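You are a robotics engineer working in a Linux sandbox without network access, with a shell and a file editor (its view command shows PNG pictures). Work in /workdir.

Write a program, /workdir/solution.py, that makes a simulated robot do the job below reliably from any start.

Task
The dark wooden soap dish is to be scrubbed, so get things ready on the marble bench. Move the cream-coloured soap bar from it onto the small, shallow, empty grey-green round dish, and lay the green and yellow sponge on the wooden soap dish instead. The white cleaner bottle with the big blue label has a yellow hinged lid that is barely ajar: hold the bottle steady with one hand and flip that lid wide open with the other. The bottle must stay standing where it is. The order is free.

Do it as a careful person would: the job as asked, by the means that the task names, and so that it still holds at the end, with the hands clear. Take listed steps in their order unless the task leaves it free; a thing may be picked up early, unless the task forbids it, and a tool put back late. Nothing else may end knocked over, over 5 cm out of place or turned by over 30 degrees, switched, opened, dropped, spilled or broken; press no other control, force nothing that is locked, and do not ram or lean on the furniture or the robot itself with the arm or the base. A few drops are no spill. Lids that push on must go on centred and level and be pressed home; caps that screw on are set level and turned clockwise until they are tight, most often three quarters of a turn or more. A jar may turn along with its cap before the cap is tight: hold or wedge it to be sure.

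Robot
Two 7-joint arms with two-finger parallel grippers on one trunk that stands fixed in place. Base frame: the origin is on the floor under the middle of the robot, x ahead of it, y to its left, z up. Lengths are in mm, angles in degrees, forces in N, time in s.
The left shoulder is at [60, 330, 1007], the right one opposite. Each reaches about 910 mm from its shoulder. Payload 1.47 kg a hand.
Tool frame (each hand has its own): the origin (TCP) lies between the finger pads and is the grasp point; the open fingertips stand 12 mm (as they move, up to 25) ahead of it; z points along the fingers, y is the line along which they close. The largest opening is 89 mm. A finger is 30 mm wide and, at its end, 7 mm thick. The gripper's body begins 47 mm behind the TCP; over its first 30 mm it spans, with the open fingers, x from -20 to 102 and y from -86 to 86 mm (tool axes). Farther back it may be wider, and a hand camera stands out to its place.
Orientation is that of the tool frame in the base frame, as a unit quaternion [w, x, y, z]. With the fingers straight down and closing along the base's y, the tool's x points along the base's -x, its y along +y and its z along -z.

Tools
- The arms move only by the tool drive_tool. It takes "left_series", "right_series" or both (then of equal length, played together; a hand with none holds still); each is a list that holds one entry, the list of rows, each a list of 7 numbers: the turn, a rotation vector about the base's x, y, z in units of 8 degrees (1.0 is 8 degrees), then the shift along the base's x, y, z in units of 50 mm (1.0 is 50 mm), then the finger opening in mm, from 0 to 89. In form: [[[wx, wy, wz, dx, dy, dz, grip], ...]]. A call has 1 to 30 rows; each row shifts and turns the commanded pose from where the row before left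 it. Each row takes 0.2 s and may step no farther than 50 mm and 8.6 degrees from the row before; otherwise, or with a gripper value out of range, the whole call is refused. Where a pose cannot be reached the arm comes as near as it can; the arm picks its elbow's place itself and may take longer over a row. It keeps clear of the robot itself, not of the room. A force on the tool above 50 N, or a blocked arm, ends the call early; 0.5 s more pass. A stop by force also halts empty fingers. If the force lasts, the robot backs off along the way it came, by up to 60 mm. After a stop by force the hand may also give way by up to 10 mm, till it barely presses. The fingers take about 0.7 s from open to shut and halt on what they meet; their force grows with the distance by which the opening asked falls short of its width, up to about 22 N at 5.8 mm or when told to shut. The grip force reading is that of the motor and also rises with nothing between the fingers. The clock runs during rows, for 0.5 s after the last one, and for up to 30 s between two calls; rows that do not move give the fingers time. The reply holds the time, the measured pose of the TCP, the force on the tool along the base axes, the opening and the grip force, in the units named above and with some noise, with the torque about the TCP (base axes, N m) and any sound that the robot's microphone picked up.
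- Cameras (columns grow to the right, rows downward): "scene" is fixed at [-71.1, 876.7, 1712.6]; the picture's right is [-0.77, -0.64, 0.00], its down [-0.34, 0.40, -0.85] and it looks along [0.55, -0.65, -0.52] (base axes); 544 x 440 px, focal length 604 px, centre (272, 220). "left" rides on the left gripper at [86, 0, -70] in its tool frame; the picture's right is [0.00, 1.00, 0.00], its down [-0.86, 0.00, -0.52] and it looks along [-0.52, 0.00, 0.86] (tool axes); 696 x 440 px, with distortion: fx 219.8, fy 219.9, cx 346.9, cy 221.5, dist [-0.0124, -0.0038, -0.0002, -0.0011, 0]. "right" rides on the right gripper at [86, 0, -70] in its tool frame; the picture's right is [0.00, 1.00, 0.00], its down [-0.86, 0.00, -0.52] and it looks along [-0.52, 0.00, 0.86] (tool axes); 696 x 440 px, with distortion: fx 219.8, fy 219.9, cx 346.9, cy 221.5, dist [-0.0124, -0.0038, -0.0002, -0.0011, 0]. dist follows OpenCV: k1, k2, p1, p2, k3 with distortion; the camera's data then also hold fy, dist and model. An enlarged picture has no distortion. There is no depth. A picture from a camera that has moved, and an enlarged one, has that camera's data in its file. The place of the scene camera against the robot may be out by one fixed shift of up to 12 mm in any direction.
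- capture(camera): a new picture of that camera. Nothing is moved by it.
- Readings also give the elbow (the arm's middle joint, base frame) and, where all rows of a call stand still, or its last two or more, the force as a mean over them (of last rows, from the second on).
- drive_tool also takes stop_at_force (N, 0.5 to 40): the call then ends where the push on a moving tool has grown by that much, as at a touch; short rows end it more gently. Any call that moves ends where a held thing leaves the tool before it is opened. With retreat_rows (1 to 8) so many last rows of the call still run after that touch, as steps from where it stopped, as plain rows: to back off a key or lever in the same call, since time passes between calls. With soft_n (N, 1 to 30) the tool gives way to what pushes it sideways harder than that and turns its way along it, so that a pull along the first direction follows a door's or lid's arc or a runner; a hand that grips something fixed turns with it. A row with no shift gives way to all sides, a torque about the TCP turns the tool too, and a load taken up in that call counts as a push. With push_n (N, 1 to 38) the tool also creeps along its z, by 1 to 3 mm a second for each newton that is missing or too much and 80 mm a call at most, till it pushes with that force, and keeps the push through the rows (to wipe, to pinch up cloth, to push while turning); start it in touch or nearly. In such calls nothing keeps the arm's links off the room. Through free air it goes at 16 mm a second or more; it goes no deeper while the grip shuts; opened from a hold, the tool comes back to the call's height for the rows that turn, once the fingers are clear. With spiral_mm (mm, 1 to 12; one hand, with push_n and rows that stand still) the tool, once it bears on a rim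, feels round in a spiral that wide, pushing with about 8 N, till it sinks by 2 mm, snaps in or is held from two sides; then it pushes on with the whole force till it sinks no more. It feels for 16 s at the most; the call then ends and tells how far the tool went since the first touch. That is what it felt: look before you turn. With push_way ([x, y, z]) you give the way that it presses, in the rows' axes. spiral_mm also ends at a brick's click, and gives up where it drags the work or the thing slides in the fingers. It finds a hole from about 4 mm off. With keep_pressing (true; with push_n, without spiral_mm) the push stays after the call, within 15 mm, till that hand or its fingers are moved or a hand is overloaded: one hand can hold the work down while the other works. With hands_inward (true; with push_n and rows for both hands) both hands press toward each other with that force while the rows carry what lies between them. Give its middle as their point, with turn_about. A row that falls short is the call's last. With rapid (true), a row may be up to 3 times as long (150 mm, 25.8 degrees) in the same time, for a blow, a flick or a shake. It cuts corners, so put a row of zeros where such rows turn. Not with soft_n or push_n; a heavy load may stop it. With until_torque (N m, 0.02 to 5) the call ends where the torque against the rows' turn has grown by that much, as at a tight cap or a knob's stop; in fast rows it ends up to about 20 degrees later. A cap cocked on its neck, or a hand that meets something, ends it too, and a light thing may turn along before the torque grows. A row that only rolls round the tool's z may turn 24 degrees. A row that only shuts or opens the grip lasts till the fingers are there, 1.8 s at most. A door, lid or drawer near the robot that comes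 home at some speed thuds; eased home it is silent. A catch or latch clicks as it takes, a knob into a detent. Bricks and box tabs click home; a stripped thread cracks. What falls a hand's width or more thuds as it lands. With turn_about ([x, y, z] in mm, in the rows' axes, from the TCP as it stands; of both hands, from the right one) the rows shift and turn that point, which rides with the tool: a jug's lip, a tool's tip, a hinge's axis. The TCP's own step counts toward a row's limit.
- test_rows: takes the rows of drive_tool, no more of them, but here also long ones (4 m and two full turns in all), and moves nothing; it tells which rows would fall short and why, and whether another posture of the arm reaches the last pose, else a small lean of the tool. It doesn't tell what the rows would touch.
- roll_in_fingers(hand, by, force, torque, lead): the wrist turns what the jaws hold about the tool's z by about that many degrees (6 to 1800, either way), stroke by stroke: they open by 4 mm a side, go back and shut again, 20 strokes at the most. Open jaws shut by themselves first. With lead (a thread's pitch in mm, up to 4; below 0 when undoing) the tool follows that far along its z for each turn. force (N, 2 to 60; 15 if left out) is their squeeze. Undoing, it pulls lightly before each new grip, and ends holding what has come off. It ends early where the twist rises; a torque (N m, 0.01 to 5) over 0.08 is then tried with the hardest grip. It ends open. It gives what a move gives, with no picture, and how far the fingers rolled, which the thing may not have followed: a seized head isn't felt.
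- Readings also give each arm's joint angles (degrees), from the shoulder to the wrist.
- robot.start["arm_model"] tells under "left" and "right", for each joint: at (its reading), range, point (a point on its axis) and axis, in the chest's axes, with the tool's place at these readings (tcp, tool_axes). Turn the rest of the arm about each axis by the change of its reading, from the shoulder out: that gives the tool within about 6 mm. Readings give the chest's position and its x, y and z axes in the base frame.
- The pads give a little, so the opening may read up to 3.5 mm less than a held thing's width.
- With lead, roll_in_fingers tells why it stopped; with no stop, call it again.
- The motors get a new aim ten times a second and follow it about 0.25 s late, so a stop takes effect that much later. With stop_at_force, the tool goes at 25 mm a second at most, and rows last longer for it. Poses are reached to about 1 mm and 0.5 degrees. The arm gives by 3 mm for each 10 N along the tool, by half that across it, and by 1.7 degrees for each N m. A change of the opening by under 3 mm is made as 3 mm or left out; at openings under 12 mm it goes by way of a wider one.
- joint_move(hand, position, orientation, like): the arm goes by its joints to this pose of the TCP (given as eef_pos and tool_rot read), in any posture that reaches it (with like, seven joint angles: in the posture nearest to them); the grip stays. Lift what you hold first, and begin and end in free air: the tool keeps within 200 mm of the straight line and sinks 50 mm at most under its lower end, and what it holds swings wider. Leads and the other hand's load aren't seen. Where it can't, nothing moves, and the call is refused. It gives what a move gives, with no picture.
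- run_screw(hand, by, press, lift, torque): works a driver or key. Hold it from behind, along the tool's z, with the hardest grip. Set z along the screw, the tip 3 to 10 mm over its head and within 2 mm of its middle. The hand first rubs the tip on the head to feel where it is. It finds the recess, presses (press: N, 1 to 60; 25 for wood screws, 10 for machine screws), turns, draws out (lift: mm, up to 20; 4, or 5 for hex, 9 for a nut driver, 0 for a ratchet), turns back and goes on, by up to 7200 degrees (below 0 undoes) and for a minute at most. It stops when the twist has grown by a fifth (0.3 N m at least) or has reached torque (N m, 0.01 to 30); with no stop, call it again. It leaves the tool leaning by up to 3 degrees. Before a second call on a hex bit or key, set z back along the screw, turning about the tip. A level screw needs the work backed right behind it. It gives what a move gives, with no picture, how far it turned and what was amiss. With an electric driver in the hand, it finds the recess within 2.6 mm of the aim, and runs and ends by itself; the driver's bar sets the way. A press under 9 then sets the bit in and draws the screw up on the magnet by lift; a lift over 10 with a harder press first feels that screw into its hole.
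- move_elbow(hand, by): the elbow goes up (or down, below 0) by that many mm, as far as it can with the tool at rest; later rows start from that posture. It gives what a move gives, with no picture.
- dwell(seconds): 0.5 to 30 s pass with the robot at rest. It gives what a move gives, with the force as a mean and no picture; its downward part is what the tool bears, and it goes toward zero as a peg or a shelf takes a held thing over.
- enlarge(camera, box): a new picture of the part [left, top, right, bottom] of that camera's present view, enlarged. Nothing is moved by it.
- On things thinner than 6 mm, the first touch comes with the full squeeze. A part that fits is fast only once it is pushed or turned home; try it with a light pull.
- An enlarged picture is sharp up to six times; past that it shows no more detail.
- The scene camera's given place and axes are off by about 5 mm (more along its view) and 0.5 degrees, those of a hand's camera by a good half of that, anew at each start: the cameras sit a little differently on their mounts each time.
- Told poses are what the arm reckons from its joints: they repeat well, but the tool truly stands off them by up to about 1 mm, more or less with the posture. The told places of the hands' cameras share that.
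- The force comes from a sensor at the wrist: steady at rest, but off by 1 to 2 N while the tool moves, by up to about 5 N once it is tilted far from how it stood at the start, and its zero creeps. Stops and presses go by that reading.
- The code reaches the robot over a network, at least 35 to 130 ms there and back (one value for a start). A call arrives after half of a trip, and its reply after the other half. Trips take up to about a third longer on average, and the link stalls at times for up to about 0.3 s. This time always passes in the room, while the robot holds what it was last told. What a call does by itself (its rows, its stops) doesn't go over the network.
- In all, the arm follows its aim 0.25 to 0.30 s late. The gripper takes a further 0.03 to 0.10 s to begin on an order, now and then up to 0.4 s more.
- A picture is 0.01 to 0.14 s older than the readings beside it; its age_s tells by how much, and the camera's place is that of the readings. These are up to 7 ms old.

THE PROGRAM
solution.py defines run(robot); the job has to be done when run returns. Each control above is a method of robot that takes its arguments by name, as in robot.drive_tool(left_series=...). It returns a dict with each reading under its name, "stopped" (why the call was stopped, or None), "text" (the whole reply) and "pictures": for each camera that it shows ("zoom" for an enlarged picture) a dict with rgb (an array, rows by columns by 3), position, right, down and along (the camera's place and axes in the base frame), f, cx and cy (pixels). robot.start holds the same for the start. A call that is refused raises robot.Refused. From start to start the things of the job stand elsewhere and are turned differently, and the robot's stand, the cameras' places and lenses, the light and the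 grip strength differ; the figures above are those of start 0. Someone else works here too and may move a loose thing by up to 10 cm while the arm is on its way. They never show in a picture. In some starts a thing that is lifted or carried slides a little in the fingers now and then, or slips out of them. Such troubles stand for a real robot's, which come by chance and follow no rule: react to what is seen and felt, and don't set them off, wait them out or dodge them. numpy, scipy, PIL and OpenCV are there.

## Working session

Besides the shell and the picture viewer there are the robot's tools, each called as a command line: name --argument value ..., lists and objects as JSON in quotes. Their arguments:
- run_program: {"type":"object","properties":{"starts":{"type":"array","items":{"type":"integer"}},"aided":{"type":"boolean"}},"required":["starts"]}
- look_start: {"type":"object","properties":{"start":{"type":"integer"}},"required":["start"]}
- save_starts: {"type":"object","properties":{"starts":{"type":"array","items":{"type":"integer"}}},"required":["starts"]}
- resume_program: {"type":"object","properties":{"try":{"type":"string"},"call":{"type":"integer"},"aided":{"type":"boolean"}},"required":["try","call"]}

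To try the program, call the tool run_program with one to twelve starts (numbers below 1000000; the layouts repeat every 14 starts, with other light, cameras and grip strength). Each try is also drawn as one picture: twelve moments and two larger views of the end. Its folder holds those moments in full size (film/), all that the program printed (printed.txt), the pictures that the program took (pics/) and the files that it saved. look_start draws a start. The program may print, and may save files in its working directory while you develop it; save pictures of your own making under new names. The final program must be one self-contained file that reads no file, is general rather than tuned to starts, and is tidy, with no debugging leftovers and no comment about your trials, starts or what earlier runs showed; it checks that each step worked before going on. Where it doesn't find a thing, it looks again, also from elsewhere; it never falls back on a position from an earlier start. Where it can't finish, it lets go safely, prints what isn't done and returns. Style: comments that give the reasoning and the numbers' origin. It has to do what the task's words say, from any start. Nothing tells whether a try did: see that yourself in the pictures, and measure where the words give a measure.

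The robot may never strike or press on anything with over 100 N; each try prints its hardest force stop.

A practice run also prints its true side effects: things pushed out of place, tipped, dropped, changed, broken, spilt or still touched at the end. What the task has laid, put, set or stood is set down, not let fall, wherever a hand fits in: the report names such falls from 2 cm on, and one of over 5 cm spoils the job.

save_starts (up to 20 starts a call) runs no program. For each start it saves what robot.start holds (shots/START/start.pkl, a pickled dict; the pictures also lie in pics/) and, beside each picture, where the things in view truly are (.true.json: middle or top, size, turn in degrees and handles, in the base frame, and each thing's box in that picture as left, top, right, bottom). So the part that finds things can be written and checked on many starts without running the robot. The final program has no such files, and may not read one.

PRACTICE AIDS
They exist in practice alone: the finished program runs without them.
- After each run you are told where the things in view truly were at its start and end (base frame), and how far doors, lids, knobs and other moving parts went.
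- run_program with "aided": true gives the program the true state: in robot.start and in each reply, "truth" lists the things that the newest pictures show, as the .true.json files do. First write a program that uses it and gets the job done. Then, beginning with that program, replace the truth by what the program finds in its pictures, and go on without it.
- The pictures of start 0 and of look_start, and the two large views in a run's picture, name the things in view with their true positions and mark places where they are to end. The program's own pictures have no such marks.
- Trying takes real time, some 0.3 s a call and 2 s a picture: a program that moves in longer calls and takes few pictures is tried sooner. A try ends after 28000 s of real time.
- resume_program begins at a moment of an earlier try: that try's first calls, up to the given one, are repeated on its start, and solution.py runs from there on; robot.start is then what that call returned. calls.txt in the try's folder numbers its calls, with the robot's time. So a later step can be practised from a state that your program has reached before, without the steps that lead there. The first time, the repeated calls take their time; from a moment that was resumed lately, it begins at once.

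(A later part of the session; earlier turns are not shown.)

run_program --starts '[27,15,1028,2031,3034,4037,5040,6043,7046,8049,9052,10055]' --aided true

```text
start 27: the program ran to its end; ended at 201 s after 123 calls; force stops 0; side effects: none; picture: runs/018_start27/film.png
truly, at the start (base frame, mm): soap bar middle [630.0, -200.0, 862.0], turned 0.0 degrees; trinket dish middle [789.0, -261.0, 850.0], turned 160.0 degrees; sponge middle [727.0, 89.0, 856.0]; soap dish middle [630.0, -200.0, 845.0], turned 0.0 degrees; cream cleaner middle [571.0, 54.0, 943.0], turned 169.0 degrees; cream cleaner flip lid middle [571.0, 52.0, 1057.0], turned to 20.0 degrees (shut 0.0, open 150.0)
truly, at the end (base frame, mm): soap bar middle [791.0, -259.0, 877.0], turned 50.0 degrees; trinket dish middle [789.0, -261.0, 850.0], turned 160.0 degrees; sponge middle [727.0, 89.0, 856.0]; soap dish middle [631.0, -200.0, 845.0], turned 0.0 degrees; cream cleaner middle [571.0, 55.0, 943.0], turned 169.0 degrees; cream cleaner flip lid middle [564.0, 16.0, 1054.0], turned to 150.0 degrees (shut 0.0, open 150.0)
truly, parts that move: cream cleaner flip lid turns from 0 (shut) to 150 (open) degrees: 20 at the start, 19.9 to 150 on the way, 150 at the end; dial turns from 0 (shut) to 355 (open) degrees: 0 at the start, 0 to 0 on the way, 0 at the end; brush button slides from 0 (shut) to 2 (open) mm: -0 at the start, -0 to -0 on the way, -0 at the end; top middle drawer slides from 0 (shut) to 380 (open) mm: 0 at the start, 0 to 0 on the way, 0 at the end; top right drawer slides from 0 (shut) to 380 (open) mm: 0 at the start, 0 to 0 on the way, 0 at the end
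Looking again: the right hand ended 1 mm short (stopped in row 4 (right hand): the held thing left the tool; the commanded pose is now the measured one)
Looking again: there is no clear way for the sponge
Looking again: there is no clear way for the sponge
Looking again: there is no clear way for the sponge
Looking again: there is no clear way for the sponge
Looking again: there is no clear way for the sponge
Not done: the sponge is not on the wooden soap dish

start 15: the program ran to its end; ended at 359 s after 212 calls; force stops 0; side effects: none; picture: runs/018_start15/film.png
truly, at the start (base frame, mm): soap bar middle [680.0, -200.0, 862.0], turned 0.0 degrees; trinket dish middle [817.0, -279.0, 850.0], turned -10.0 degrees; sponge middle [671.0, 310.0, 856.0]; soap dish middle [680.0, -200.0, 845.0], turned 0.0 degrees; cream cleaner middle [702.0, 47.0, 943.0], turned -85.0 degrees; cream cleaner flip lid middle [704.0, 47.0, 1057.0], turned to 20.0 degrees (shut 0.0, open 150.0)
truly, at the end (base frame, mm): soap bar middle [818.0, -277.0, 877.0], turned 69.0 degrees; trinket dish middle [817.0, -279.0, 850.0], turned -10.0 degrees; sponge middle [628.0, 280.0, 856.0]; soap dish middle [680.0, -200.0, 845.0], turned 0.0 degrees; cream cleaner middle [702.0, 47.0, 943.0], turned -85.0 degrees; cream cleaner flip lid middle [741.0, 51.0, 1054.0], turned to 150.0 degrees (shut 0.0, open 150.0)
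truly, parts that move: cream cleaner flip lid turns from 0 (shut) to 150 (open) degrees: 20 at the start, 19.9 to 150 on the way, 150 at the end; brush button slides from 0 (shut) to 2 (open) mm: -0 at the start, -0 to -0 on the way, -0 at the end; dial turns from 0 (shut) to 355 (open) degrees: 0 at the start, 0 to 0 on the way, 0 at the end; top middle drawer slides from 0 (shut) to 380 (open) mm: 0 at the start, 0 to 0 on the way, 0 at the end; top right drawer slides from 0 (shut) to 380 (open) mm: 0 at the start, 0 to 0 on the way, 0 at the end; lighter trigger slides from 0 (shut) to 5 (open) mm: -0 at the start, -0 to -0 on the way, -0 at the end; top left drawer slides from 0 (shut) to 380 (open) mm: 0 at the start, 0 to 0 on the way, 0 at the end
Looking again: the fingers missed the sponge
Looking again: the right hand ended 5 mm short (out of reach)
Looking again: the sponge slipped out
Looking again: the right hand ended 5 mm short (out of reach)
Looking again: the right hand ended 5 mm short (out of reach)
Not done: the sponge is not on the wooden soap dish

start 1028: the program ran to its end; ended at 168 s after 118 calls; force stops 0; side effects: none; picture: runs/018_start1028/film.png
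truly, at the start (base frame, mm): soap bar middle [630.0, 0.0, 862.0], turned 0.0 degrees; trinket dish middle [779.0, -80.0, 850.0], turned 175.0 degrees; sponge middle [600.0, 246.0, 856.0]; soap dish middle [630.0, 0.0, 845.0], turned 0.0 degrees; cream cleaner middle [680.0, 149.0, 943.0], turned -83.0 degrees; cream cleaner flip lid middle [682.0, 149.0, 1057.0], turned to 20.0 degrees (shut 0.0, open 150.0)
truly, at the end (base frame, mm): soap bar middle [778.0, -82.0, 877.0], turned -42.0 degrees; trinket dish middle [779.0, -80.0, 850.0], turned 175.0 degrees; sponge middle [630.0, 1.0, 861.0]; soap dish middle [630.0, 0.0, 845.0], turned 0.0 degrees; cream cleaner middle [677.0, 148.0, 943.0], turned -83.0 degrees; cream cleaner flip lid middle [717.0, 153.0, 1054.0], turned to 150.0 degrees (shut 0.0, open 150.0)
truly, parts that move: cream cleaner flip lid turns from 0 (shut) to 150 (open) degrees: 20 at the start, 19.9 to 150 on the way, 150 at the end; dial turns from 0 (shut) to 355 (open) degrees: 0 at the start, 0 to 0 on the way, 0 at the end; brush button slides from 0 (shut) to 2 (open) mm: -0 at the start, -0 to -0 on the way, -0 at the end; top right drawer slides from 0 (shut) to 380 (open) mm: 0 at the start, 0 to 0 on the way, 0 at the end; top middle drawer slides from 0 (shut) to 380 (open) mm: 0 at the start, 0 to 0 on the way, 0 at the end; steamer switch slides from 0 (shut) to 12 (open) mm: 0 at the start, 0 to 0 on the way, 0 at the end; second middle drawer slides from 0 (shut) to 380 (open) mm: 0 at the start, 0 to 0 on the way, 0 at the end; lighter trigger slides from 0 (shut) to 5 (open) mm: -0 at the start, -0 to -0 on the way, -0 at the end
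Done: soap and sponge are in place and the lid is open.

start 2031: the program ran to its end; ended at 200 s after 132 calls; force stops 0; side effects: none; picture: runs/018_start2031/film.png
truly, at the start (base frame, mm): soap bar middle [680.0, -200.0, 862.0], turned 0.0 degrees; trinket dish middle [817.0, -279.0, 850.0], turned -10.0 degrees; sponge middle [671.0, 310.0, 856.0]; soap dish middle [680.0, -200.0, 845.0], turned 0.0 degrees; cream cleaner middle [702.0, 47.0, 943.0], turned -85.0 degrees; cream cleaner flip lid middle [704.0, 47.0, 1057.0], turned to 20.0 degrees (shut 0.0, open 150.0)
truly, at the end (base frame, mm): soap bar middle [819.0, -276.0, 877.0], turned -69.0 degrees; trinket dish middle [817.0, -279.0, 850.0], turned -10.0 degrees; sponge middle [682.0, -199.0, 863.0]; soap dish middle [680.0, -200.0, 845.0], turned 0.0 degrees; cream cleaner middle [702.0, 47.0, 943.0], turned -85.0 degrees; cream cleaner flip lid middle [741.0, 51.0, 1054.0], turned to 147.4 degrees (shut 0.0, open 150.0)
truly, parts that move: cream cleaner flip lid turns from 0 (shut) to 150 (open) degrees: 20 at the start, 19.9 to 147.4 on the way, 147.4 at the end; dial turns from 0 (shut) to 355 (open) degrees: 0 at the start, 0 to 0 on the way, 0 at the end; brush button slides from 0 (shut) to 2 (open) mm: -0 at the start, -0 to -0 on the way, -0 at the end; top middle drawer slides from 0 (shut) to 380 (open) mm: 0 at the start, 0 to 0 on the way, 0 at the end; top right drawer slides from 0 (shut) to 380 (open) mm: 0 at the start, 0 to 0 on the way, 0 at the end; lighter trigger slides from 0 (shut) to 5 (open) mm: -0 at the start, -0 to -0 on the way, -0 at the end; top left drawer slides from 0 (shut) to 380 (open) mm: 0 at the start, 0 to 0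 on the way, 0 at the end
Done: soap and sponge are in place and the lid is open.

start 3034: the program ran to its end; ended at 227 s after 145 calls; force stops 0; side effects: none; picture: runs/018_start3034/film.png
truly, at the start (base frame, mm): soap bar middle [680.0, -250.0, 862.0], turned 0.0 degrees; trinket dish middle [810.0, -270.0, 850.0], turned 0.0 degrees; sponge middle [635.0, 58.0, 856.0]; soap dish middle [680.0, -250.0, 845.0], turned 0.0 degrees; cream cleaner middle [661.0, -122.0, 943.0], turned -150.0 degrees; cream cleaner flip lid middle [662.0, -124.0, 1057.0], turned to 20.0 degrees (shut 0.0, open 150.0)
truly, at the end (base frame, mm): soap bar middle [811.0, -271.0, 877.0], turned -54.0 degrees; trinket dish middle [810.0, -270.0, 850.0], turned 0.0 degrees; sponge middle [682.0, -251.0, 861.0]; soap dish middle [680.0, -250.0, 845.0], turned 0.0 degrees; cream cleaner middle [661.0, -122.0, 943.0], turned -150.0 degrees; cream cleaner flip lid middle [681.0, -156.0, 1054.0], turned to 150.0 degrees (shut 0.0, open 150.0)
truly, parts that move: cream cleaner flip lid turns from 0 (shut) to 150 (open) degrees: 20 at the start, 19.9 to 150 on the way, 150 at the end; brush button slides from 0 (shut) to 2 (open) mm: -0 at the start, -0 to -0 on the way, -0 at the end; dial turns from 0 (shut) to 355 (open) degrees: 0 at the start, 0 to 0 on the way, 0 at the end; top middle drawer slides from 0 (shut) to 380 (open) mm: 0 at the start, 0 to 0 on the way, 0 at the end; top right drawer slides from 0 (shut) to 380 (open) mm: 0 at the start, 0 to 0 on the way, 0 at the end; lighter trigger slides from 0 (shut) to 5 (open) mm: -0 at the start, -0 to -0 on the way, -0 at the end; top left drawer slides from 0 (shut) to 380 (open)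 mm: 0 at the start, 0 to 0 on the way, 0 at the end
Done: soap and sponge are in place and the lid is open.

start 4037: the program ran to its end; ended at 177 s after 116 calls; force stops 0; side effects: none; picture: runs/018_start4037/film.png
truly, at the start (base frame, mm): soap bar middle [630.0, -200.0, 862.0], turned 0.0 degrees; trinket dish middle [819.0, -274.0, 850.0], turned 119.0 degrees; sponge middle [598.0, 82.0, 856.0]; soap dish middle [630.0, -200.0, 845.0], turned 0.0 degrees; cream cleaner middle [695.0, -80.0, 943.0], turned 71.0 degrees; cream cleaner flip lid middle [693.0, -79.0, 1057.0], turned to 20.0 degrees (shut 0.0, open 150.0)
truly, at the end (base frame, mm): soap bar middle [824.0, -269.0, 877.0], turned -87.0 degrees; trinket dish middle [819.0, -274.0, 850.0], turned 119.0 degrees; sponge middle [630.0, -197.0, 863.0]; soap dish middle [630.0, -200.0, 845.0], turned 0.0 degrees; cream cleaner middle [693.0, -79.0, 943.0], turned 71.0 degrees; cream cleaner flip lid middle [656.0, -66.0, 1054.0], turned to 150.0 degrees (shut 0.0, open 150.0)
truly, parts that move: cream cleaner flip lid turns from 0 (shut) to 150 (open) degrees: 20 at the start, 19.9 to 150 on the way, 150 at the end; dial turns from 0 (shut) to 355 (open) degrees: 0 at the start, 0 to 0 on the way, 0 at the end; brush button slides from 0 (shut) to 2 (open) mm: -0 at the start, -0 to -0 on the way, -0 at the end; top middle drawer slides from 0 (shut) to 380 (open) mm: 0 at the start, 0 to 0 on the way, 0 at the end; top right drawer slides from 0 (shut) to 380 (open) mm: 0 at the start, 0 to 0 on the way, 0 at the end; top left drawer slides from 0 (shut) to 380 (open) mm: 0 at the start, 0 to 0 on the way, 0 at the end; lighter trigger slides from 0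 (shut) to 5 (open) mm: -0 at the start, -0 to -0 on the way, -0 at the end
Done: soap and sponge are in place and the lid is open.

start 5040: the program ran to its end; ended at 221 s after 144 calls; force stops 0; side effects: none; picture: runs/018_start5040/film.png
truly, at the start (base frame, mm): soap bar middle [630.0, -200.0, 862.0], turned 0.0 degrees; trinket dish middle [760.0, -220.0, 850.0], turned 0.0 degrees; sponge middle [652.0, 312.0, 856.0]; soap dish middle [630.0, -200.0, 845.0], turned 0.0 degrees; cream cleaner middle [665.0, 6.0, 943.0], turned -136.0 degrees; cream cleaner flip lid middle [667.0, 4.0, 1057.0], turned to 20.0 degrees (shut 0.0, open 150.0)
truly, at the end (base frame, mm): soap bar middle [762.0, -220.0, 877.0], turned -20.0 degrees; trinket dish middle [760.0, -220.0, 850.0], turned 0.0 degrees; sponge middle [631.0, -199.0, 861.0]; soap dish middle [630.0, -200.0, 845.0], turned 0.0 degrees; cream cleaner middle [664.0, 7.0, 943.0], turned -136.0 degrees; cream cleaner flip lid middle [692.0, -21.0, 1054.0], turned to 150.0 degrees (shut 0.0, open 150.0)
truly, parts that move: cream cleaner flip lid turns from 0 (shut) to 150 (open) degrees: 20 at the start, 19.9 to 150 on the way, 150 at the end; lighter trigger slides from 0 (shut) to 5 (open) mm: -0 at the start, -0 to -0 on the way, -0 at the end; dial turns from 0 (shut) to 355 (open) degrees: 0 at the start, 0 to 0 on the way, 0 at the end; brush button slides from 0 (shut) to 2 (open) mm: -0 at the start, -0 to -0 on the way, -0 at the end; top middle drawer slides from 0 (shut) to 380 (open) mm: 0 at the start, 0 to 0 on the way, 0 at the end; top right drawer slides from 0 (shut) to 380 (open) mm: 0 at the start, 0 to 0 on the way, 0 at the end; top left drawer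 slides from 0 (shut) to 380 (open) mm: 0 at the start, 0 to 0 on the way, 0 at the end; second middle drawer slides from 0 (shut) to 380 (open) mm: 0 at the start, 0 to 0 on the way, 0 at the end
Done: soap and sponge are in place and the lid is open.

start 6043: the program ran to its end; ended at 197 s after 120 calls; force stops 0; side effects: none; picture: runs/018_start6043/film.png
truly, at the start (base frame, mm): soap bar middle [630.0, -150.0, 862.0], turned 0.0 degrees; trinket dish middle [807.0, -216.0, 850.0], turned -103.0 degrees; sponge middle [692.0, 352.0, 856.0]; soap dish middle [630.0, -150.0, 845.0], turned 0.0 degrees; cream cleaner middle [641.0, 188.0, 943.0], turned -31.0 degrees; cream cleaner flip lid middle [642.0, 190.0, 1057.0], turned to 20.0 degrees (shut 0.0, open 150.0)
truly, at the end (base frame, mm): soap bar middle [809.0, -214.0, 877.0], turned -76.0 degrees; trinket dish middle [807.0, -216.0, 850.0], turned -103.0 degrees; sponge middle [632.0, -149.0, 861.0]; soap dish middle [630.0, -150.0, 845.0], turned 0.0 degrees; cream cleaner middle [641.0, 188.0, 943.0], turned -31.0 degrees; cream cleaner flip lid middle [661.0, 222.0, 1054.0], turned to 150.0 degrees (shut 0.0, open 150.0)
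truly, parts that move: cream cleaner flip lid turns from 0 (shut) to 150 (open) degrees: 20 at the start, 19.9 to 150 on the way, 150 at the end; dial turns from 0 (shut) to 355 (open) degrees: 0 at the start, 0 to 0 on the way, 0 at the end; brush button slides from 0 (shut) to 2 (open) mm: -0 at the start, -0 to -0 on the way, -0 at the end; top middle drawer slides from 0 (shut) to 380 (open) mm: 0 at the start, 0 to 0 on the way, 0 at the end; top right drawer slides from 0 (shut) to 380 (open) mm: 0 at the start, 0 to 0 on the way, 0 at the end; lighter trigger slides from 0 (shut) to 5 (open) mm: -0 at the start, -0 to -0 on the way, -0 at the end; top left drawer slides from 0 (shut) to 380 (open) mm: 0 at the start, 0 to 0 on the way, 0 at the end
Done: soap and sponge are in place and the lid is open.

start 7046: the program ran to its end; ended at 209 s after 132 calls; force stops 0; side effects: none; picture: runs/018_start7046/film.png
truly, at the start (base frame, mm): soap bar middle [630.0, -200.0, 862.0], turned 0.0 degrees; trinket dish middle [760.0, -220.0, 850.0], turned 0.0 degrees; sponge middle [799.0, 246.0, 856.0]; soap dish middle [630.0, -200.0, 845.0], turned 0.0 degrees; cream cleaner middle [568.0, 111.0, 943.0], turned -9.0 degrees; cream cleaner flip lid middle [568.0, 113.0, 1057.0], turned to 20.0 degrees (shut 0.0, open 150.0)
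truly, at the end (base frame, mm): soap bar middle [762.0, -220.0, 877.0], turned -56.0 degrees; trinket dish middle [760.0, -220.0, 850.0], turned 0.0 degrees; sponge middle [632.0, -201.0, 861.0]; soap dish middle [630.0, -200.0, 845.0], turned 0.0 degrees; cream cleaner middle [568.0, 111.0, 943.0], turned -9.0 degrees; cream cleaner flip lid middle [574.0, 150.0, 1054.0], turned to 147.5 degrees (shut 0.0, open 150.0)
truly, parts that move: cream cleaner flip lid turns from 0 (shut) to 150 (open) degrees: 20 at the start, 19.9 to 147.5 on the way, 147.5 at the end; dial turns from 0 (shut) to 355 (open) degrees: 0 at the start, 0 to 0 on the way, 0 at the end; brush button slides from 0 (shut) to 2 (open) mm: -0 at the start, -0 to -0 on the way, -0 at the end; top middle drawer slides from 0 (shut) to 380 (open) mm: 0 at the start, 0 to 0 on the way, 0 at the end; top right drawer slides from 0 (shut) to 380 (open) mm: 0 at the start, 0 to 0 on the way, 0 at the end; lighter trigger slides from 0 (shut) to 5 (open) mm: -0 at the start, -0 to -0 on the way, -0 at the end; top left drawer slides from 0 (shut) to 380 (open) mm: 0 at the start, 0 to 0 on the way, 0 at the end
Done: soap and sponge are in place and the lid is open.

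start 8049: the program ran to its end; ended at 195 s after 122 calls; force stops 0; side effects: none; picture: runs/018_start8049/film.png
truly, at the start (base frame, mm): soap bar middle [630.0, -200.0, 862.0], turned 0.0 degrees; trinket dish middle [789.0, -261.0, 850.0], turned 160.0 degrees; sponge middle [727.0, 89.0, 856.0]; soap dish middle [630.0, -200.0, 845.0], turned 0.0 degrees; cream cleaner middle [571.0, 54.0, 943.0], turned 169.0 degrees; cream cleaner flip lid middle [571.0, 52.0, 1057.0], turned to 20.0 degrees (shut 0.0, open 150.0)
truly, at the end (base frame, mm): soap bar middle [792.0, -262.0, 877.0], turned 54.0 degrees; trinket dish middle [789.0, -261.0, 850.0], turned 160.0 degrees; sponge middle [728.0, 89.0, 856.0]; soap dish middle [630.0, -200.0, 845.0], turned 0.0 degrees; cream cleaner middle [571.0, 54.0, 943.0], turned 169.0 degrees; cream cleaner flip lid middle [564.0, 15.0, 1054.0], turned to 149.9 degrees (shut 0.0, open 150.0)
truly, parts that move: cream cleaner flip lid turns from 0 (shut) to 150 (open) degrees: 20 at the start, 19.9 to 149.9 on the way, 149.9 at the end; dial turns from 0 (shut) to 355 (open) degrees: 0 at the start, 0 to 0 on the way, 0 at the end; brush button slides from 0 (shut) to 2 (open) mm: -0 at the start, -0 to -0 on the way, -0 at the end; top middle drawer slides from 0 (shut) to 380 (open) mm: 0 at the start, 0 to 0 on the way, 0 at the end; top right drawer slides from 0 (shut) to 380 (open) mm: 0 at the start, 0 to 0 on the way, 0 at the end
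Looking again: the right hand ended 5 mm short (out of reach)
Looking again: there is no clear way for the sponge
Looking again: there is no clear way for the sponge
Looking again: there is no clear way for the sponge
Looking again: there is no clear way for the sponge
Not done: the sponge is not on the wooden soap dish

start 9052: the program ran to its end; ended at 321 s after 195 calls; force stops 0; side effects: none; picture: runs/018_start9052/film.png
truly, at the start (base frame, mm): soap bar middle [630.0, -200.0, 862.0], turned 0.0 degrees; trinket dish middle [786.0, -260.0, 850.0], turned 41.0 degrees; sponge middle [605.0, 267.0, 856.0]; soap dish middle [630.0, -200.0, 845.0], turned 0.0 degrees; cream cleaner middle [625.0, 16.0, 943.0], turned -58.0 degrees; cream cleaner flip lid middle [627.0, 17.0, 1057.0], turned to 20.0 degrees (shut 0.0, open 150.0)
truly, at the end (base frame, mm): soap bar middle [792.0, -259.0, 877.0], turned -46.0 degrees; trinket dish middle [786.0, -260.0, 850.0], turned 41.0 degrees; sponge middle [632.0, -202.0, 863.0]; soap dish middle [630.0, -200.0, 845.0], turned 0.0 degrees; cream cleaner middle [625.0, 16.0, 943.0], turned -58.0 degrees; cream cleaner flip lid middle [659.0, 37.0, 1054.0], turned to 150.0 degrees (shut 0.0, open 150.0)
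truly, parts that move: cream cleaner flip lid turns from 0 (shut) to 150 (open) degrees: 20 at the start, 19.9 to 150 on the way, 150 at the end; dial turns from 0 (shut) to 355 (open) degrees: 0 at the start, 0 to 0 on the way, 0 at the end; brush button slides from 0 (shut) to 2 (open) mm: -0 at the start, -0 to -0 on the way, -0 at the end; top middle drawer slides from 0 (shut) to 380 (open) mm: 0 at the start, 0 to 0 on the way, 0 at the end; top right drawer slides from 0 (shut) to 380 (open) mm: 0 at the start, 0 to 0 on the way, 0 at the end; lighter trigger slides from 0 (shut) to 5 (open) mm: -0 at the start, -0 to -0 on the way, -0 at the end; top left drawer slides from 0 (shut) to 380 (open) mm: 0 at the start, 0 to 0 on the way, 0 at the end
Looking again: the right hand ended 5 mm short (out of reach)
Looking again: the right hand ended 6 mm short (out of reach)
Done: soap and sponge are in place and the lid is open.

start 10055: the program ran to its end; ended at 235 s after 140 calls; force stops 0; side effects: none; picture: runs/018_start10055/film.png
truly, at the start (base frame, mm): soap bar middle [630.0, -250.0, 862.0], turned 0.0 degrees; trinket dish middle [782.0, -317.0, 850.0], turned 29.0 degrees; sponge middle [641.0, 232.0, 856.0]; soap dish middle [630.0, -250.0, 845.0], turned 0.0 degrees; cream cleaner middle [626.0, -2.0, 943.0], turned 42.0 degrees; cream cleaner flip lid middle [625.0, 0.0, 1057.0], turned to 20.0 degrees (shut 0.0, open 150.0)
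truly, at the end (base frame, mm): soap bar middle [783.0, -315.0, 877.0], turned -48.0 degrees; trinket dish middle [782.0, -317.0, 850.0], turned 29.0 degrees; sponge middle [633.0, -249.0, 863.0]; soap dish middle [630.0, -250.0, 845.0], turned 0.0 degrees; cream cleaner middle [626.0, -2.0, 943.0], turned 42.0 degrees; cream cleaner flip lid middle [599.0, 28.0, 1054.0], turned to 150.0 degrees (shut 0.0, open 150.0)
truly, parts that move: cream cleaner flip lid turns from 0 (shut) to 150 (open) degrees: 20 at the start, 19.9 to 150 on the way, 150 at the end; lighter trigger slides from 0 (shut) to 5 (open) mm: -0 at the start, -0 to -0 on the way, -0 at the end; brush button slides from 0 (shut) to 2 (open) mm: -0 at the start, -0 to -0 on the way, -0 at the end; dial turns from 0 (shut) to 355 (open) degrees: 0 at the start, 0 to 0 on the way, 0 at the end; top middle drawer slides from 0 (shut) to 380 (open) mm: 0 at the start, 0 to 0 on the way, 0 at the end; top right drawer slides from 0 (shut) to 380 (open) mm: 0 at the start, 0 to 0 on the way, 0 at the end; top left drawer slides from 0 (shut) to 380 (open) mm: 0 at the start, 0 to 0 on the way, 0 at the end
Done: soap and sponge are in place and the lid is open.
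```

```bash
cd /workdir && cat > dev/lg.sh <<'EOF'
grep -v "cand\|   bottle" runs/$1/log.txt | sed 's/: the force on the tool changed.*tool got//; s/ cam \[[^]]*\]//' | cut -c1-${2:-260}
EOF
sh dev/lg.sh 018_start27 | sed -n '4,32p'; echo; sh dev/lg.sh 018_start15 | grep -v "check\|survey" | sed -n '12,80p'
```

```text
   19 plan soap right 0.8 soap(790 -258 860 y-37) az -90 pitch 70 [[630.0, -198.0, 917.0], [683.0, -218.0, 917.0], [736.0, -238.0, 917.0], [790.0, -258.0, 917.0]]
   29   check ('right',) soap(632 -201 845 y-90)[2.5 -1.0 0 y0] 0.99 1.0 moved 3.9
   33   check ('right',) soap(632 -202 845 y-89)[2.0 -1.5 0 y1] 0.95 1.0 moved 0.7
   37 gripped 68.1 28.0
   39    carry 0 68.1 27.6 [1.0, 0.1, -1.7]
   40    carry 1 68.1 27.7 [1.3, 0.3, -1.5]
   42 stopped right stopped in row 4 (right hand): the held thing left the tool; the commanded pose is now the measured one
   42 RETRY the right hand ended 1 mm short (stopped in row 4 (right hand): the held thing left the tool; the commanded pose is now the measured one)
   53 survey 518.0 bottle(572 56 840 y78 lid24)[0.6 1.6 0 y-1 lid20] sponge(728 92 840 y71)[1.0 3.0 0 y0] soap(703 -228 846 y-66)[2.0 -1.5 -2 y-2] dish(789 -258 840 y0)[0.0 3.5 0 y0] tray(632 -198 840 y-90)[1.0 2.5 0 y0]
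   53 RETRY there is no clear way for the sponge
   53 survey 518.0 bottle(572 56 840 y78 lid24)[0.6 1.6 0 y-1 lid20] sponge(728 92 840 y72)[1.0 3.0 0 y0] soap(703 -228 846 y-67)[2.0 -1.5 -2 y-2] dish(790 -258 840 y0)[0.5 3.0 0 y0] tray(632 -198 840 y-90)[1.0 2.5 0 y0]
   53 hold right 2.6 az -90 pitch 15 [  0.   19.5 125. ] flip az 180 pitch 32 cam [-0. -1. -0.]
   75   check ('left', 'right') bottle(569 54 840 y78 lid18)[-1.8 -0.4 0 y-1 lid20] 0.79 1.0 moved 3.1
   78   check ('left', 'right') bottle(569 54 840 y78 lid17)[-1.8 0.2 0 y-1 lid20] 0.76 1.0 moved 0.6
   84 held 45.6 20.6 [3.3, -0.7, -2.1]
   88   check ('left',) bottle(572 56 840 y78 lid23)[0.8 0.8 0 y-1 lid20] 0.95 1.0 moved 3.1
   88   felt bottle(571 54 840 y78 lid23)[0.5 -0.7 0 y-1 lid20]
  101 flipped None [-0.2, 0.0, 1.2]
  122 survey 518.0 bottle(572 55 840 y80 lid148)[1.4 0.4 0 y1 lid150] sponge(728 92 840 y72)[1.0 3.0 0 y0] soap(703 -228 846 y-67)[2.0 -1.0 -2 y-2] dish(789 -258 840 y0)[0.0 2.5 0 y0] tray(632 -197 840 y90)[1.5 3.0 0 y-0]
  122 plan soap right 1.3 soap(789 -258 860 y-40) az -67 pitch 70 [[703.0, -228.0, 917.0], [732.0, -238.0, 917.0], [760.0, -248.0, 917.0], [789.0, -258.0, 917.0]]
  130   check ('right',) soap(702 -228 846 y-66)[0.5 -1.0 -2 y-0] 0.91 1.0 moved 1.5
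  135   check ('right',) soap(700 -228 846 y-66)[-0.5 -0.5 -2 y-1] 0.79 1.0 moved 1.1
  139 gripped 69.3 27.7
  141    carry 0 68.4 27.9 [1.5, 0.4, -2.3]
  142    carry 1 68.4 27.5 [1.6, 0.5, -2.3]
  143    carry 2 68.4 28.0 [1.3, 0.0, -1.8]
  143   dish dish(784 -261 840 y0)[-5.0 0.0 0 y0] 0.59 0.83 moved 5.6
  145    carry 3 68.1 28.0 [1.3, 0.6, -2.1]
  145   dish dish(784 -258 840 y0)[-4.5 3.0 0 y0] 0.59 0.58 moved 4.5

   52 stopped right stopped in row 15 (right hand)
   52 down stopped in row 15 (right hand) [ 0.7 -0.6  1.1] [0.1, -0.1, -1.2] 67.9
   61 plan sponge left 0.3 sponge(629 275 840 y22) az -25 pitch 90 [[672.0, 312.0, 903.0], [658.0, 300.0, 903.0], [643.0, 287.0, 903.0], [629.0, 275.0, 903.0]]
   88 gripped 37.8 10.1
   90    carry 0 37.4 8.2 [-0.2, 0.1, 0.1]
   92    carry 1 37.4 8.4 [-0.2, 0.2, 0.1]
   93    carry 2 37.4 8.0 [-0.1, 0.1, 0.2]
   94    carry 3 37.4 8.9 [-0.1, 0.1, 0.2]
   98 stopped left stopped in row 14 (left hand)
   98 down stopped in row 14 (left hand) [-0.4  0.1  8.7] [-0.1, 0.1, 1.7] 37.4
  107 plan sponge right 3.7 sponge(680 -198 845 y90) az 22 pitch 50 [[629.0, 276.0, 907.0], [594.0, 92.0, 907.0], [599.0, -73.0, 907.0], [680.0, -198.0, 907.0]]
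  127 gripped 33.5 5.7
  127 RETRY the fingers missed the sponge
  136 transit right 0 None
  136 transit right 1 [array([ 51.3,  45.7,  -0.9,  71. , -34.1,  31.1,  52.8]), array([ 43.8,  19.5,   0.4, 132.5,   8.2, -25.5, -13.1]), array([ 24.5, -33.8,   0. , 122.1, -18.8,  55.7,  30.1])]
  144 hold right 2.7 az -90 pitch 15 [  0.   19.5 125. ] flip az 180 pitch 32 cam [0. 1. 0.]
  164 held 45.2 27.8 [0.5, -0.3, -0.5]
  167   felt bottle(702 48 840 y185 lid21)[-0.0 1.5 0 y0 lid20]
  178 flipped None [-0.2, -0.3, 0.6]
  195 plan sponge right 4.8 sponge(680 -198 845 y90) az 22 pitch 50 [[628.0, 278.0, 907.0], [587.0, 61.0, 932.0], [593.0, -114.0, 932.0], [680.0, -198.0, 907.0]]
  228 gripped 37.1 7.5
  234 stopped right stopped in row 12 (right hand)
  234 down stopped in row 12 (right hand) [0.4 0.3 7.8] [-0.2, -0.2, 1.5] 37.1
  237 RETRY the right hand ended 5 mm short (out of reach)
  249 plan sponge right 4.2 sponge(681 -198 845 y90) az 22 pitch 40 [[628.0, 278.0, 906.0], [608.0, 151.0, 906.0], [602.0, -16.0, 906.0], [681.0, -198.0, 906.0]]
  269 gripped 37.1 7.3
  271    carry 0 36.7 5.8 [-0.1, -0.3, -0.3]
  271 RETRY the sponge slipped out
  285 plan sponge right 4.1 sponge(680 -198 845 y90) az 23 pitch 50 [[628.0, 280.0, 907.0], [589.0, 203.0, 907.0], [597.0, -12.0, 907.0], [680.0, -198.0, 907.0]]
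  305 gripped 37.1 7.7
  307 RETRY the right hand ended 5 mm short (out of reach)
  321 plan sponge right 4.4 sponge(681 -198 845 y90) az 24 pitch 50 [[628.0, 280.0, 907.0], [592.0, 187.0, 907.0], [591.0, 43.0, 907.0], [681.0, -198.0, 907.0]]
  341 gripped 37.1 7.8
  343 RETRY the right hand ended 5 mm short (out of reach)
  352 refused [ 62.    9.3  29.1 112.2  -8.   71.9  13.1]
  352 transit right 1 [array([ 56. ,  26.9,  15.6,  90.9, -21.3,  52.6,  31.2]), array([ 58.6, -13.8,  27.7, 134.7, -64.8,  58.9,  29.1]), array([ 24.5, -33.8,   0. , 122.1, -18.8,  55.7,  30.1])]
```

```bash
cd /workdir && for s in 8049 9052; do echo == $s; sh dev/lg.sh 018_start$s 230 | grep -v "check\|survey\|calib" | sed -n '9,34p'; done; grep -h "gripped\|   carry" runs/018_*/log.txt | awk '{print ($2=="gripped")?$3" "$4:$4" "$5}' | sort -n | awk '$1<60' | tr '\n' ','
```

```text
== 8049
   46 stopped right stopped in row 16 (right hand)
   46 down stopped in row 16 (right hand) [ 0.2 -0.1  0.1] [0.3, -0.1, -1.3] 68.0
   55 plan sponge right 4.4 sponge(632 -200 845 y90) az 71 pitch 50 [[729.0, 90.0, 907.0], [721.0, 2.0, 907.0], [696.0, -109.0, 907.0], [632.0, -200.0, 907.0]]
   74 gripped 37.2 7.3
   80 stopped right stopped in row 13 (right hand)
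   80 down stopped in row 13 (right hand) [0.9 0.5 7.2] [0.3, -0.2, 2.0] 37.2
   84 RETRY the right hand ended 5 mm short (out of reach)
   97 hold right 2.6 az -90 pitch 15 [  0.   19.5 125. ] flip az 180 pitch 32 cam [-0. -1. -0.]
  117 held 45.1 28.3 [0.4, -0.2, 0.2]
  121   felt bottle(571 54 840 y79 lid24)[0.4 0.2 0 y0 lid20]
  133 flipped None [-0.6, -0.3, -0.4]
  156 RETRY there is no clear way for the sponge
  156 RETRY there is no clear way for the sponge
  156 RETRY there is no clear way for the sponge
  156 RETRY there is no clear way for the sponge
== 9052
   48 stopped right stopped in row 17 (right hand)
   48 down stopped in row 17 (right hand) [ 0.6 -0.4  0.2] [0.1, 0.0, -1.5] 67.9
   59 plan sponge left 0.3 sponge(613 202 840 y-145) az 91 pitch 90 [[604.0, 268.0, 903.0], [607.0, 246.0, 903.0], [610.0, 224.0, 903.0], [613.0, 202.0, 903.0]]
   85 gripped 39.1 9.6
   86    carry 0 38.9 8.0 [0.1, 0.1, -0.2]
   88    carry 1 38.9 8.0 [0.3, -0.1, -0.1]
   89    carry 2 38.9 7.7 [0.1, -0.1, 0.0]
   91    carry 3 38.9 8.1 [0.2, 0.1, 0.0]
   94 stopped left stopped in row 14 (left hand)
   94 down stopped in row 14 (left hand) [ 0.5 -0.5  8. ] [0.3, 0.1, 2.0] 39.1
  104 plan sponge right 8.7 sponge(632 -200 845 y90) az 36 pitch 60 [[610.0, 204.0, 907.0], [572.0, 90.0, 1137.0], [583.0, -95.0, 1137.0], [632.0, -200.0, 907.0]]
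  130 gripped 38.4 7.8
  135 stopped right stopped in row 12 (right hand)
  135 down stopped in row 12 (right hand) [-0.2  0.   7.7] [-0.3, -0.2, 1.4] 37.9
  138 RETRY the right hand ended 5 mm short (out of reach)
  149 hold left 2.7 az 90 pitch 15 [ -0.  -19.5 125. ] flip az -135 pitch 23 cam [-0.6  0.8 -0.3]
  172 held 45.1 22.5 [-0.3, -0.3, -0.9]
  177   felt bottle(623 18 840 y212 lid21)[-1.9 2.4 0 y0 lid20]
  189 flipped None [-0.7, -1.3, 1.4]
  212 plan sponge right 8.9 sponge(632 -199 845 y91) az 35 pitch 70 [[610.0, 202.0, 907.0], [559.0, 113.0, 1137.0], [589.0, -54.0, 1137.0], [632.0, -199.0, 907.0]]
  241 gripped 38.9 8.6
  247 stopped right stopped in row 12 (right hand)
  247 down stopped in row 12 (right hand) [0.4 0.2 8.6] [-0.5, -0.1, 1.5] 38.4
  251 RETRY the right hand ended 6 mm short (out of reach)
  256 refused [ 24.6 -33.8   0.  122.2 -18.9  55.7  30.2]
  256 transit left 1 [array([ 25.6, -39.3, -16.1, 122.6, -16.3,  53.6,   8.7]), array([ 24.3, -44. ,  -8.6, 121. , -22.5,  52.6,  16.4]), array([ 24.6, -33.8,   0. , 122.2, -18.9,  55.7,  30.2])]
33.5 5.7,36.7 5.8,37.1 7.3,37.1 7.5,37.1 7.7,37.1 7.8,37.2 7.3,37.3 5.8,37.3 6.0,37.3 6.0,37.3 6.1,37.4 8.0,37.4 8.2,37.4 8.4,37.4 8.9,37.6 6.1,37.6 6.1,37.6 6.5,37.6 6.7,37.7 5.7,37.7 5.8,37.7 6.1,37.7 6.1,37.8 10.1,37.9 5.8,37.9 6.0,37.9 6.2,37.9 6.2,37.9 6.8,37.9 7.4,37.9 7.4,37.9 7.4,37.9 7.9,38.0 6.0,38.0 6.2,38.0 6.3,38.0 6.4,38.0 6.5,38.0 6.7,38.0 6.8,38.0 7.0,38.0 7.1,38.0 7.5,38.0 8.0,38.0 8.1,38.0 8.6,38.0 8.9,38.1 7.6,38.3 5.5,38.3 5.6,38.3 6.0,38.3 6.5,38.3 7.6,38.3 7.6,38.3 8.0,38.3 8.1,38.4 10.0,38.4 5.7,38.4 5.7,38.4 5.8,38.4 6.0,38.4 7.8,38.4 7.8,38.4 8.0,38.4 8.1,38.4 8.1,38.4 8.3,38.4 8.6,38.4 8.6,38.4 8.8,38.7 7.2,38.7 7.6,38.7 7.7,38.7 8.0,38.7 8.2,38.8 8.4,38.8 8.5,38.9 7.7,38.9 8.0,38.9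 8.0,38.9 8.1,38.9 8.6,38.9 8.9,39.0 9.7,39.1 9.6,39.2 9.9,39.2 9.9,39.5 10.3,39.6 8.1,
```

```bash
cd /workdir && awk '$2>64 && $2<86' runs/018_start8049/calls.txt; cat > solution.py <<'EOF'
import numpy as np
def run(robot):
    H='right'
    def show(tag,r): print(tag,r[H+'_eef_pos'],r[H+'_force'],r[H+'_moment'],r[H+'_gripper_width'],r[H+'_grasp_force'],r.get('stopped'))
    def go(tag,rows,**k): show(tag,robot.drive_tool(**{H+'_series':[rows]},**k))
    show('start',robot.start)
    for w in (69,60,52,47,42,42,36,36): go('grip%d'%w,[[0]*6+[w]]*2)
    go('lift',[[0,0,0,0,0,.16,36]]*4+[[0]*6+[36]])
    go('still',[[0]*6+[36]]*3)
    go('down',[[0,0,0,0,0,-.04,36]]*16+[[0]*6+[36]],stop_at_force=3)
    go('open',[[0]*6+[89]]*2)
    go('up',[[0,0,0,0,0,.3,89]]*5+[[0]*6+[89]])
    for w in (69,55,55,42,42,36,89,69,42,42,89): go('empty%d'%w,[[0]*6+[w]]*2)
EOF
```

```text
49 64.1 s joint_move
50 65.6 s joint_move
51 65.6 s enlarge
52 69.2 s drive_tool
53 69.2 s enlarge
54 72.7 s drive_tool
55 74.3 s drive_tool
56 76.5 s drive_tool
57 77.2 s drive_tool
58 80.4 s drive_tool
59 81.8 s drive_tool
60 83.8 s drive_tool
```

resume_program --try "018_start8049" --call 54 --aided true

```text
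start 8049: the program ran to its end; ended at 106 s after 24 calls; force stops 0; side effects: none; picture: runs/019_start8049/film.png
truly, at the start (base frame, mm): soap bar middle [630.0, -200.0, 862.0], turned 0.0 degrees; trinket dish middle [789.0, -261.0, 850.0], turned 160.0 degrees; sponge middle [727.0, 89.0, 856.0]; soap dish middle [630.0, -200.0, 845.0], turned 0.0 degrees; cream cleaner middle [571.0, 54.0, 943.0], turned 169.0 degrees; cream cleaner flip lid middle [571.0, 52.0, 1057.0], turned to 20.0 degrees (shut 0.0, open 150.0)
truly, at the end (base frame, mm): soap bar middle [792.0, -262.0, 877.0], turned 54.0 degrees; trinket dish middle [789.0, -261.0, 850.0], turned 160.0 degrees; sponge middle [727.0, 89.0, 856.0]; soap dish middle [630.0, -200.0, 845.0], turned 0.0 degrees; cream cleaner middle [571.0, 54.0, 943.0], turned 169.0 degrees; cream cleaner flip lid middle [571.0, 52.0, 1057.0], turned to 20.0 degrees (shut 0.0, open 150.0); face sponge middle [830.0, 155.0, 850.0]; mask bowl middle [880.0, 60.0, 865.0], turned 0.0 degrees; mask spatula middle [890.0, -35.0, 844.0], turned 8.0 degrees; lid middle [970.0, 140.0, 888.0], turned -90.0 degrees; face cream jar middle [970.0, 140.0, 865.0], turned -90.0 degrees; top middle drawer middle [720.0, -36.0, 708.0], slid to 0.0 (shut 0.0, open 380.0); candle snuffer middle [890.0, 320.0, 857.0], turned 0.0 degrees; hand mirror middle [920.0, -125.0, 846.0], turned 0.0 degrees; lid middle [1050.0, 0.0, 983.0], turned -90.0 degrees; rose water bottle middle [1050.0, 0.0, 914.0], turned -90.0 degrees
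truly, parts that move: cream cleaner flip lid turns from 0 (shut) to 150 (open) degrees: 20 at the start, 20 to 20 on the way, 20 at the end; dial turns from 0 (shut) to 355 (open) degrees: 0 at the start, 0 to 0 on the way, 0 at the end; top middle drawer slides from 0 (shut) to 380 (open) mm: 0 at the start, 0 to 0 on the way, 0 at the end; top right drawer slides from 0 (shut) to 380 (open) mm: 0 at the start, 0 to 0 on the way, 0 at the end; second middle drawer slides from 0 (shut) to 380 (open) mm: 0 at the start, 0 to 0 on the way, 0 at the end
start [727.0, 90.2, 876.9] [0.5, -0.1, 0.4] [-0.04, 0.03, 0.03] 88.4 0.1 None
grip69 [727.3, 90.0, 877.3] [0.4, -0.1, 0.0] [-0.01, 0.03, 0.03] 68.4 0.1 None
grip60 [727.6, 90.0, 877.7] [0.4, -0.3, 1.2] [-0.01, 0.04, 0.03] 60.5 1.9 None
grip52 [727.4, 90.2, 878.8] [0.2, -1.2, 2.8] [-0.02, 0.05, 0.03] 51.7 4.7 None
grip47 [727.6, 90.0, 879.6] [0.2, -1.2, 3.3] [0.0, 0.06, 0.05] 46.9 6.0 None
grip42 [727.9, 90.0, 879.8] [-0.1, -1.1, 4.0] [-0.01, 0.06, 0.03] 43.1 7.5 None
grip42 [727.9, 90.0, 879.8] [-0.2, -1.2, 4.0] [-0.01, 0.05, 0.03] 43.1 6.4 None
grip36 [727.7, 89.8, 881.2] [-0.1, -1.3, 4.7] [0.04, 0.03, 0.03] 38.1 7.2 None
grip36 [727.9, 90.1, 880.8] [-0.2, -1.5, 5.1] [0.0, 0.04, 0.03] 38.1 8.0 None
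lift [727.5, 90.4, 909.9] [0.4, -0.3, 0.1] [0.0, 0.03, 0.04] 37.2 6.2 None
still [727.5, 90.4, 909.6] [0.5, -0.2, 0.1] [-0.01, 0.04, 0.05] 37.2 6.5 None
down [728.1, 90.3, 884.0] [0.2, -0.5, 1.9] [0.03, 0.03, 0.04] 37.6 6.9 stopped in row 16 (right hand): the force on the tool changed by as much as was asked; the commanded pose now lies on the row's line, as far along as the tool got
open [726.9, 90.0, 883.4] [0.5, -0.4, 0.1] [0.03, 0.03, 0.05] 88.9 0.0 None
up [727.3, 90.8, 958.9] [0.6, -0.3, 0.0] [0.02, 0.05, 0.05] 88.9 0.2 None
empty69 [727.3, 90.8, 958.9] [0.6, -0.3, 0.1] [0.0, 0.04, 0.04] 68.9 0.1 None
empty55 [727.3, 90.8, 958.9] [0.6, -0.2, 0.0] [0.01, 0.04, 0.04] 54.8 0.0 None
empty55 [727.3, 90.8, 958.9] [0.6, -0.3, 0.1] [0.0, 0.04, 0.05] 54.8 0.1 None
empty42 [727.4, 90.8, 958.9] [0.6, -0.3, 0.0] [0.02, 0.05, 0.05] 42.0 0.1 None
empty42 [727.4, 90.8, 958.9] [0.7, -0.3, 0.1] [0.02, 0.06, 0.06] 42.0 0.1 None
empty36 [727.3, 90.8, 958.9] [0.6, -0.4, 0.1] [0.03, 0.05, 0.06] 36.1 0.1 None
empty89 [727.3, 90.8, 958.9] [0.7, -0.2, 0.2] [-0.01, 0.06, 0.05] 88.9 0.1 None
empty69 [727.3, 90.8, 958.9] [0.6, -0.3, 0.0] [0.03, 0.04, 0.06] 68.9 0.1 None
empty42 [727.3, 90.8, 958.9] [0.6, -0.3, 0.1] [0.01, 0.04, 0.05] 42.0 0.0 None
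empty42 [727.3, 90.8, 958.9] [0.6, -0.3, 0.1] [0.01, 0.04, 0.05] 42.0 0.1 None
empty89 [727.3, 90.9, 958.9] [0.6, -0.3, 0.0] [0.02, 0.05, 0.05] 88.4 0.1 None
```

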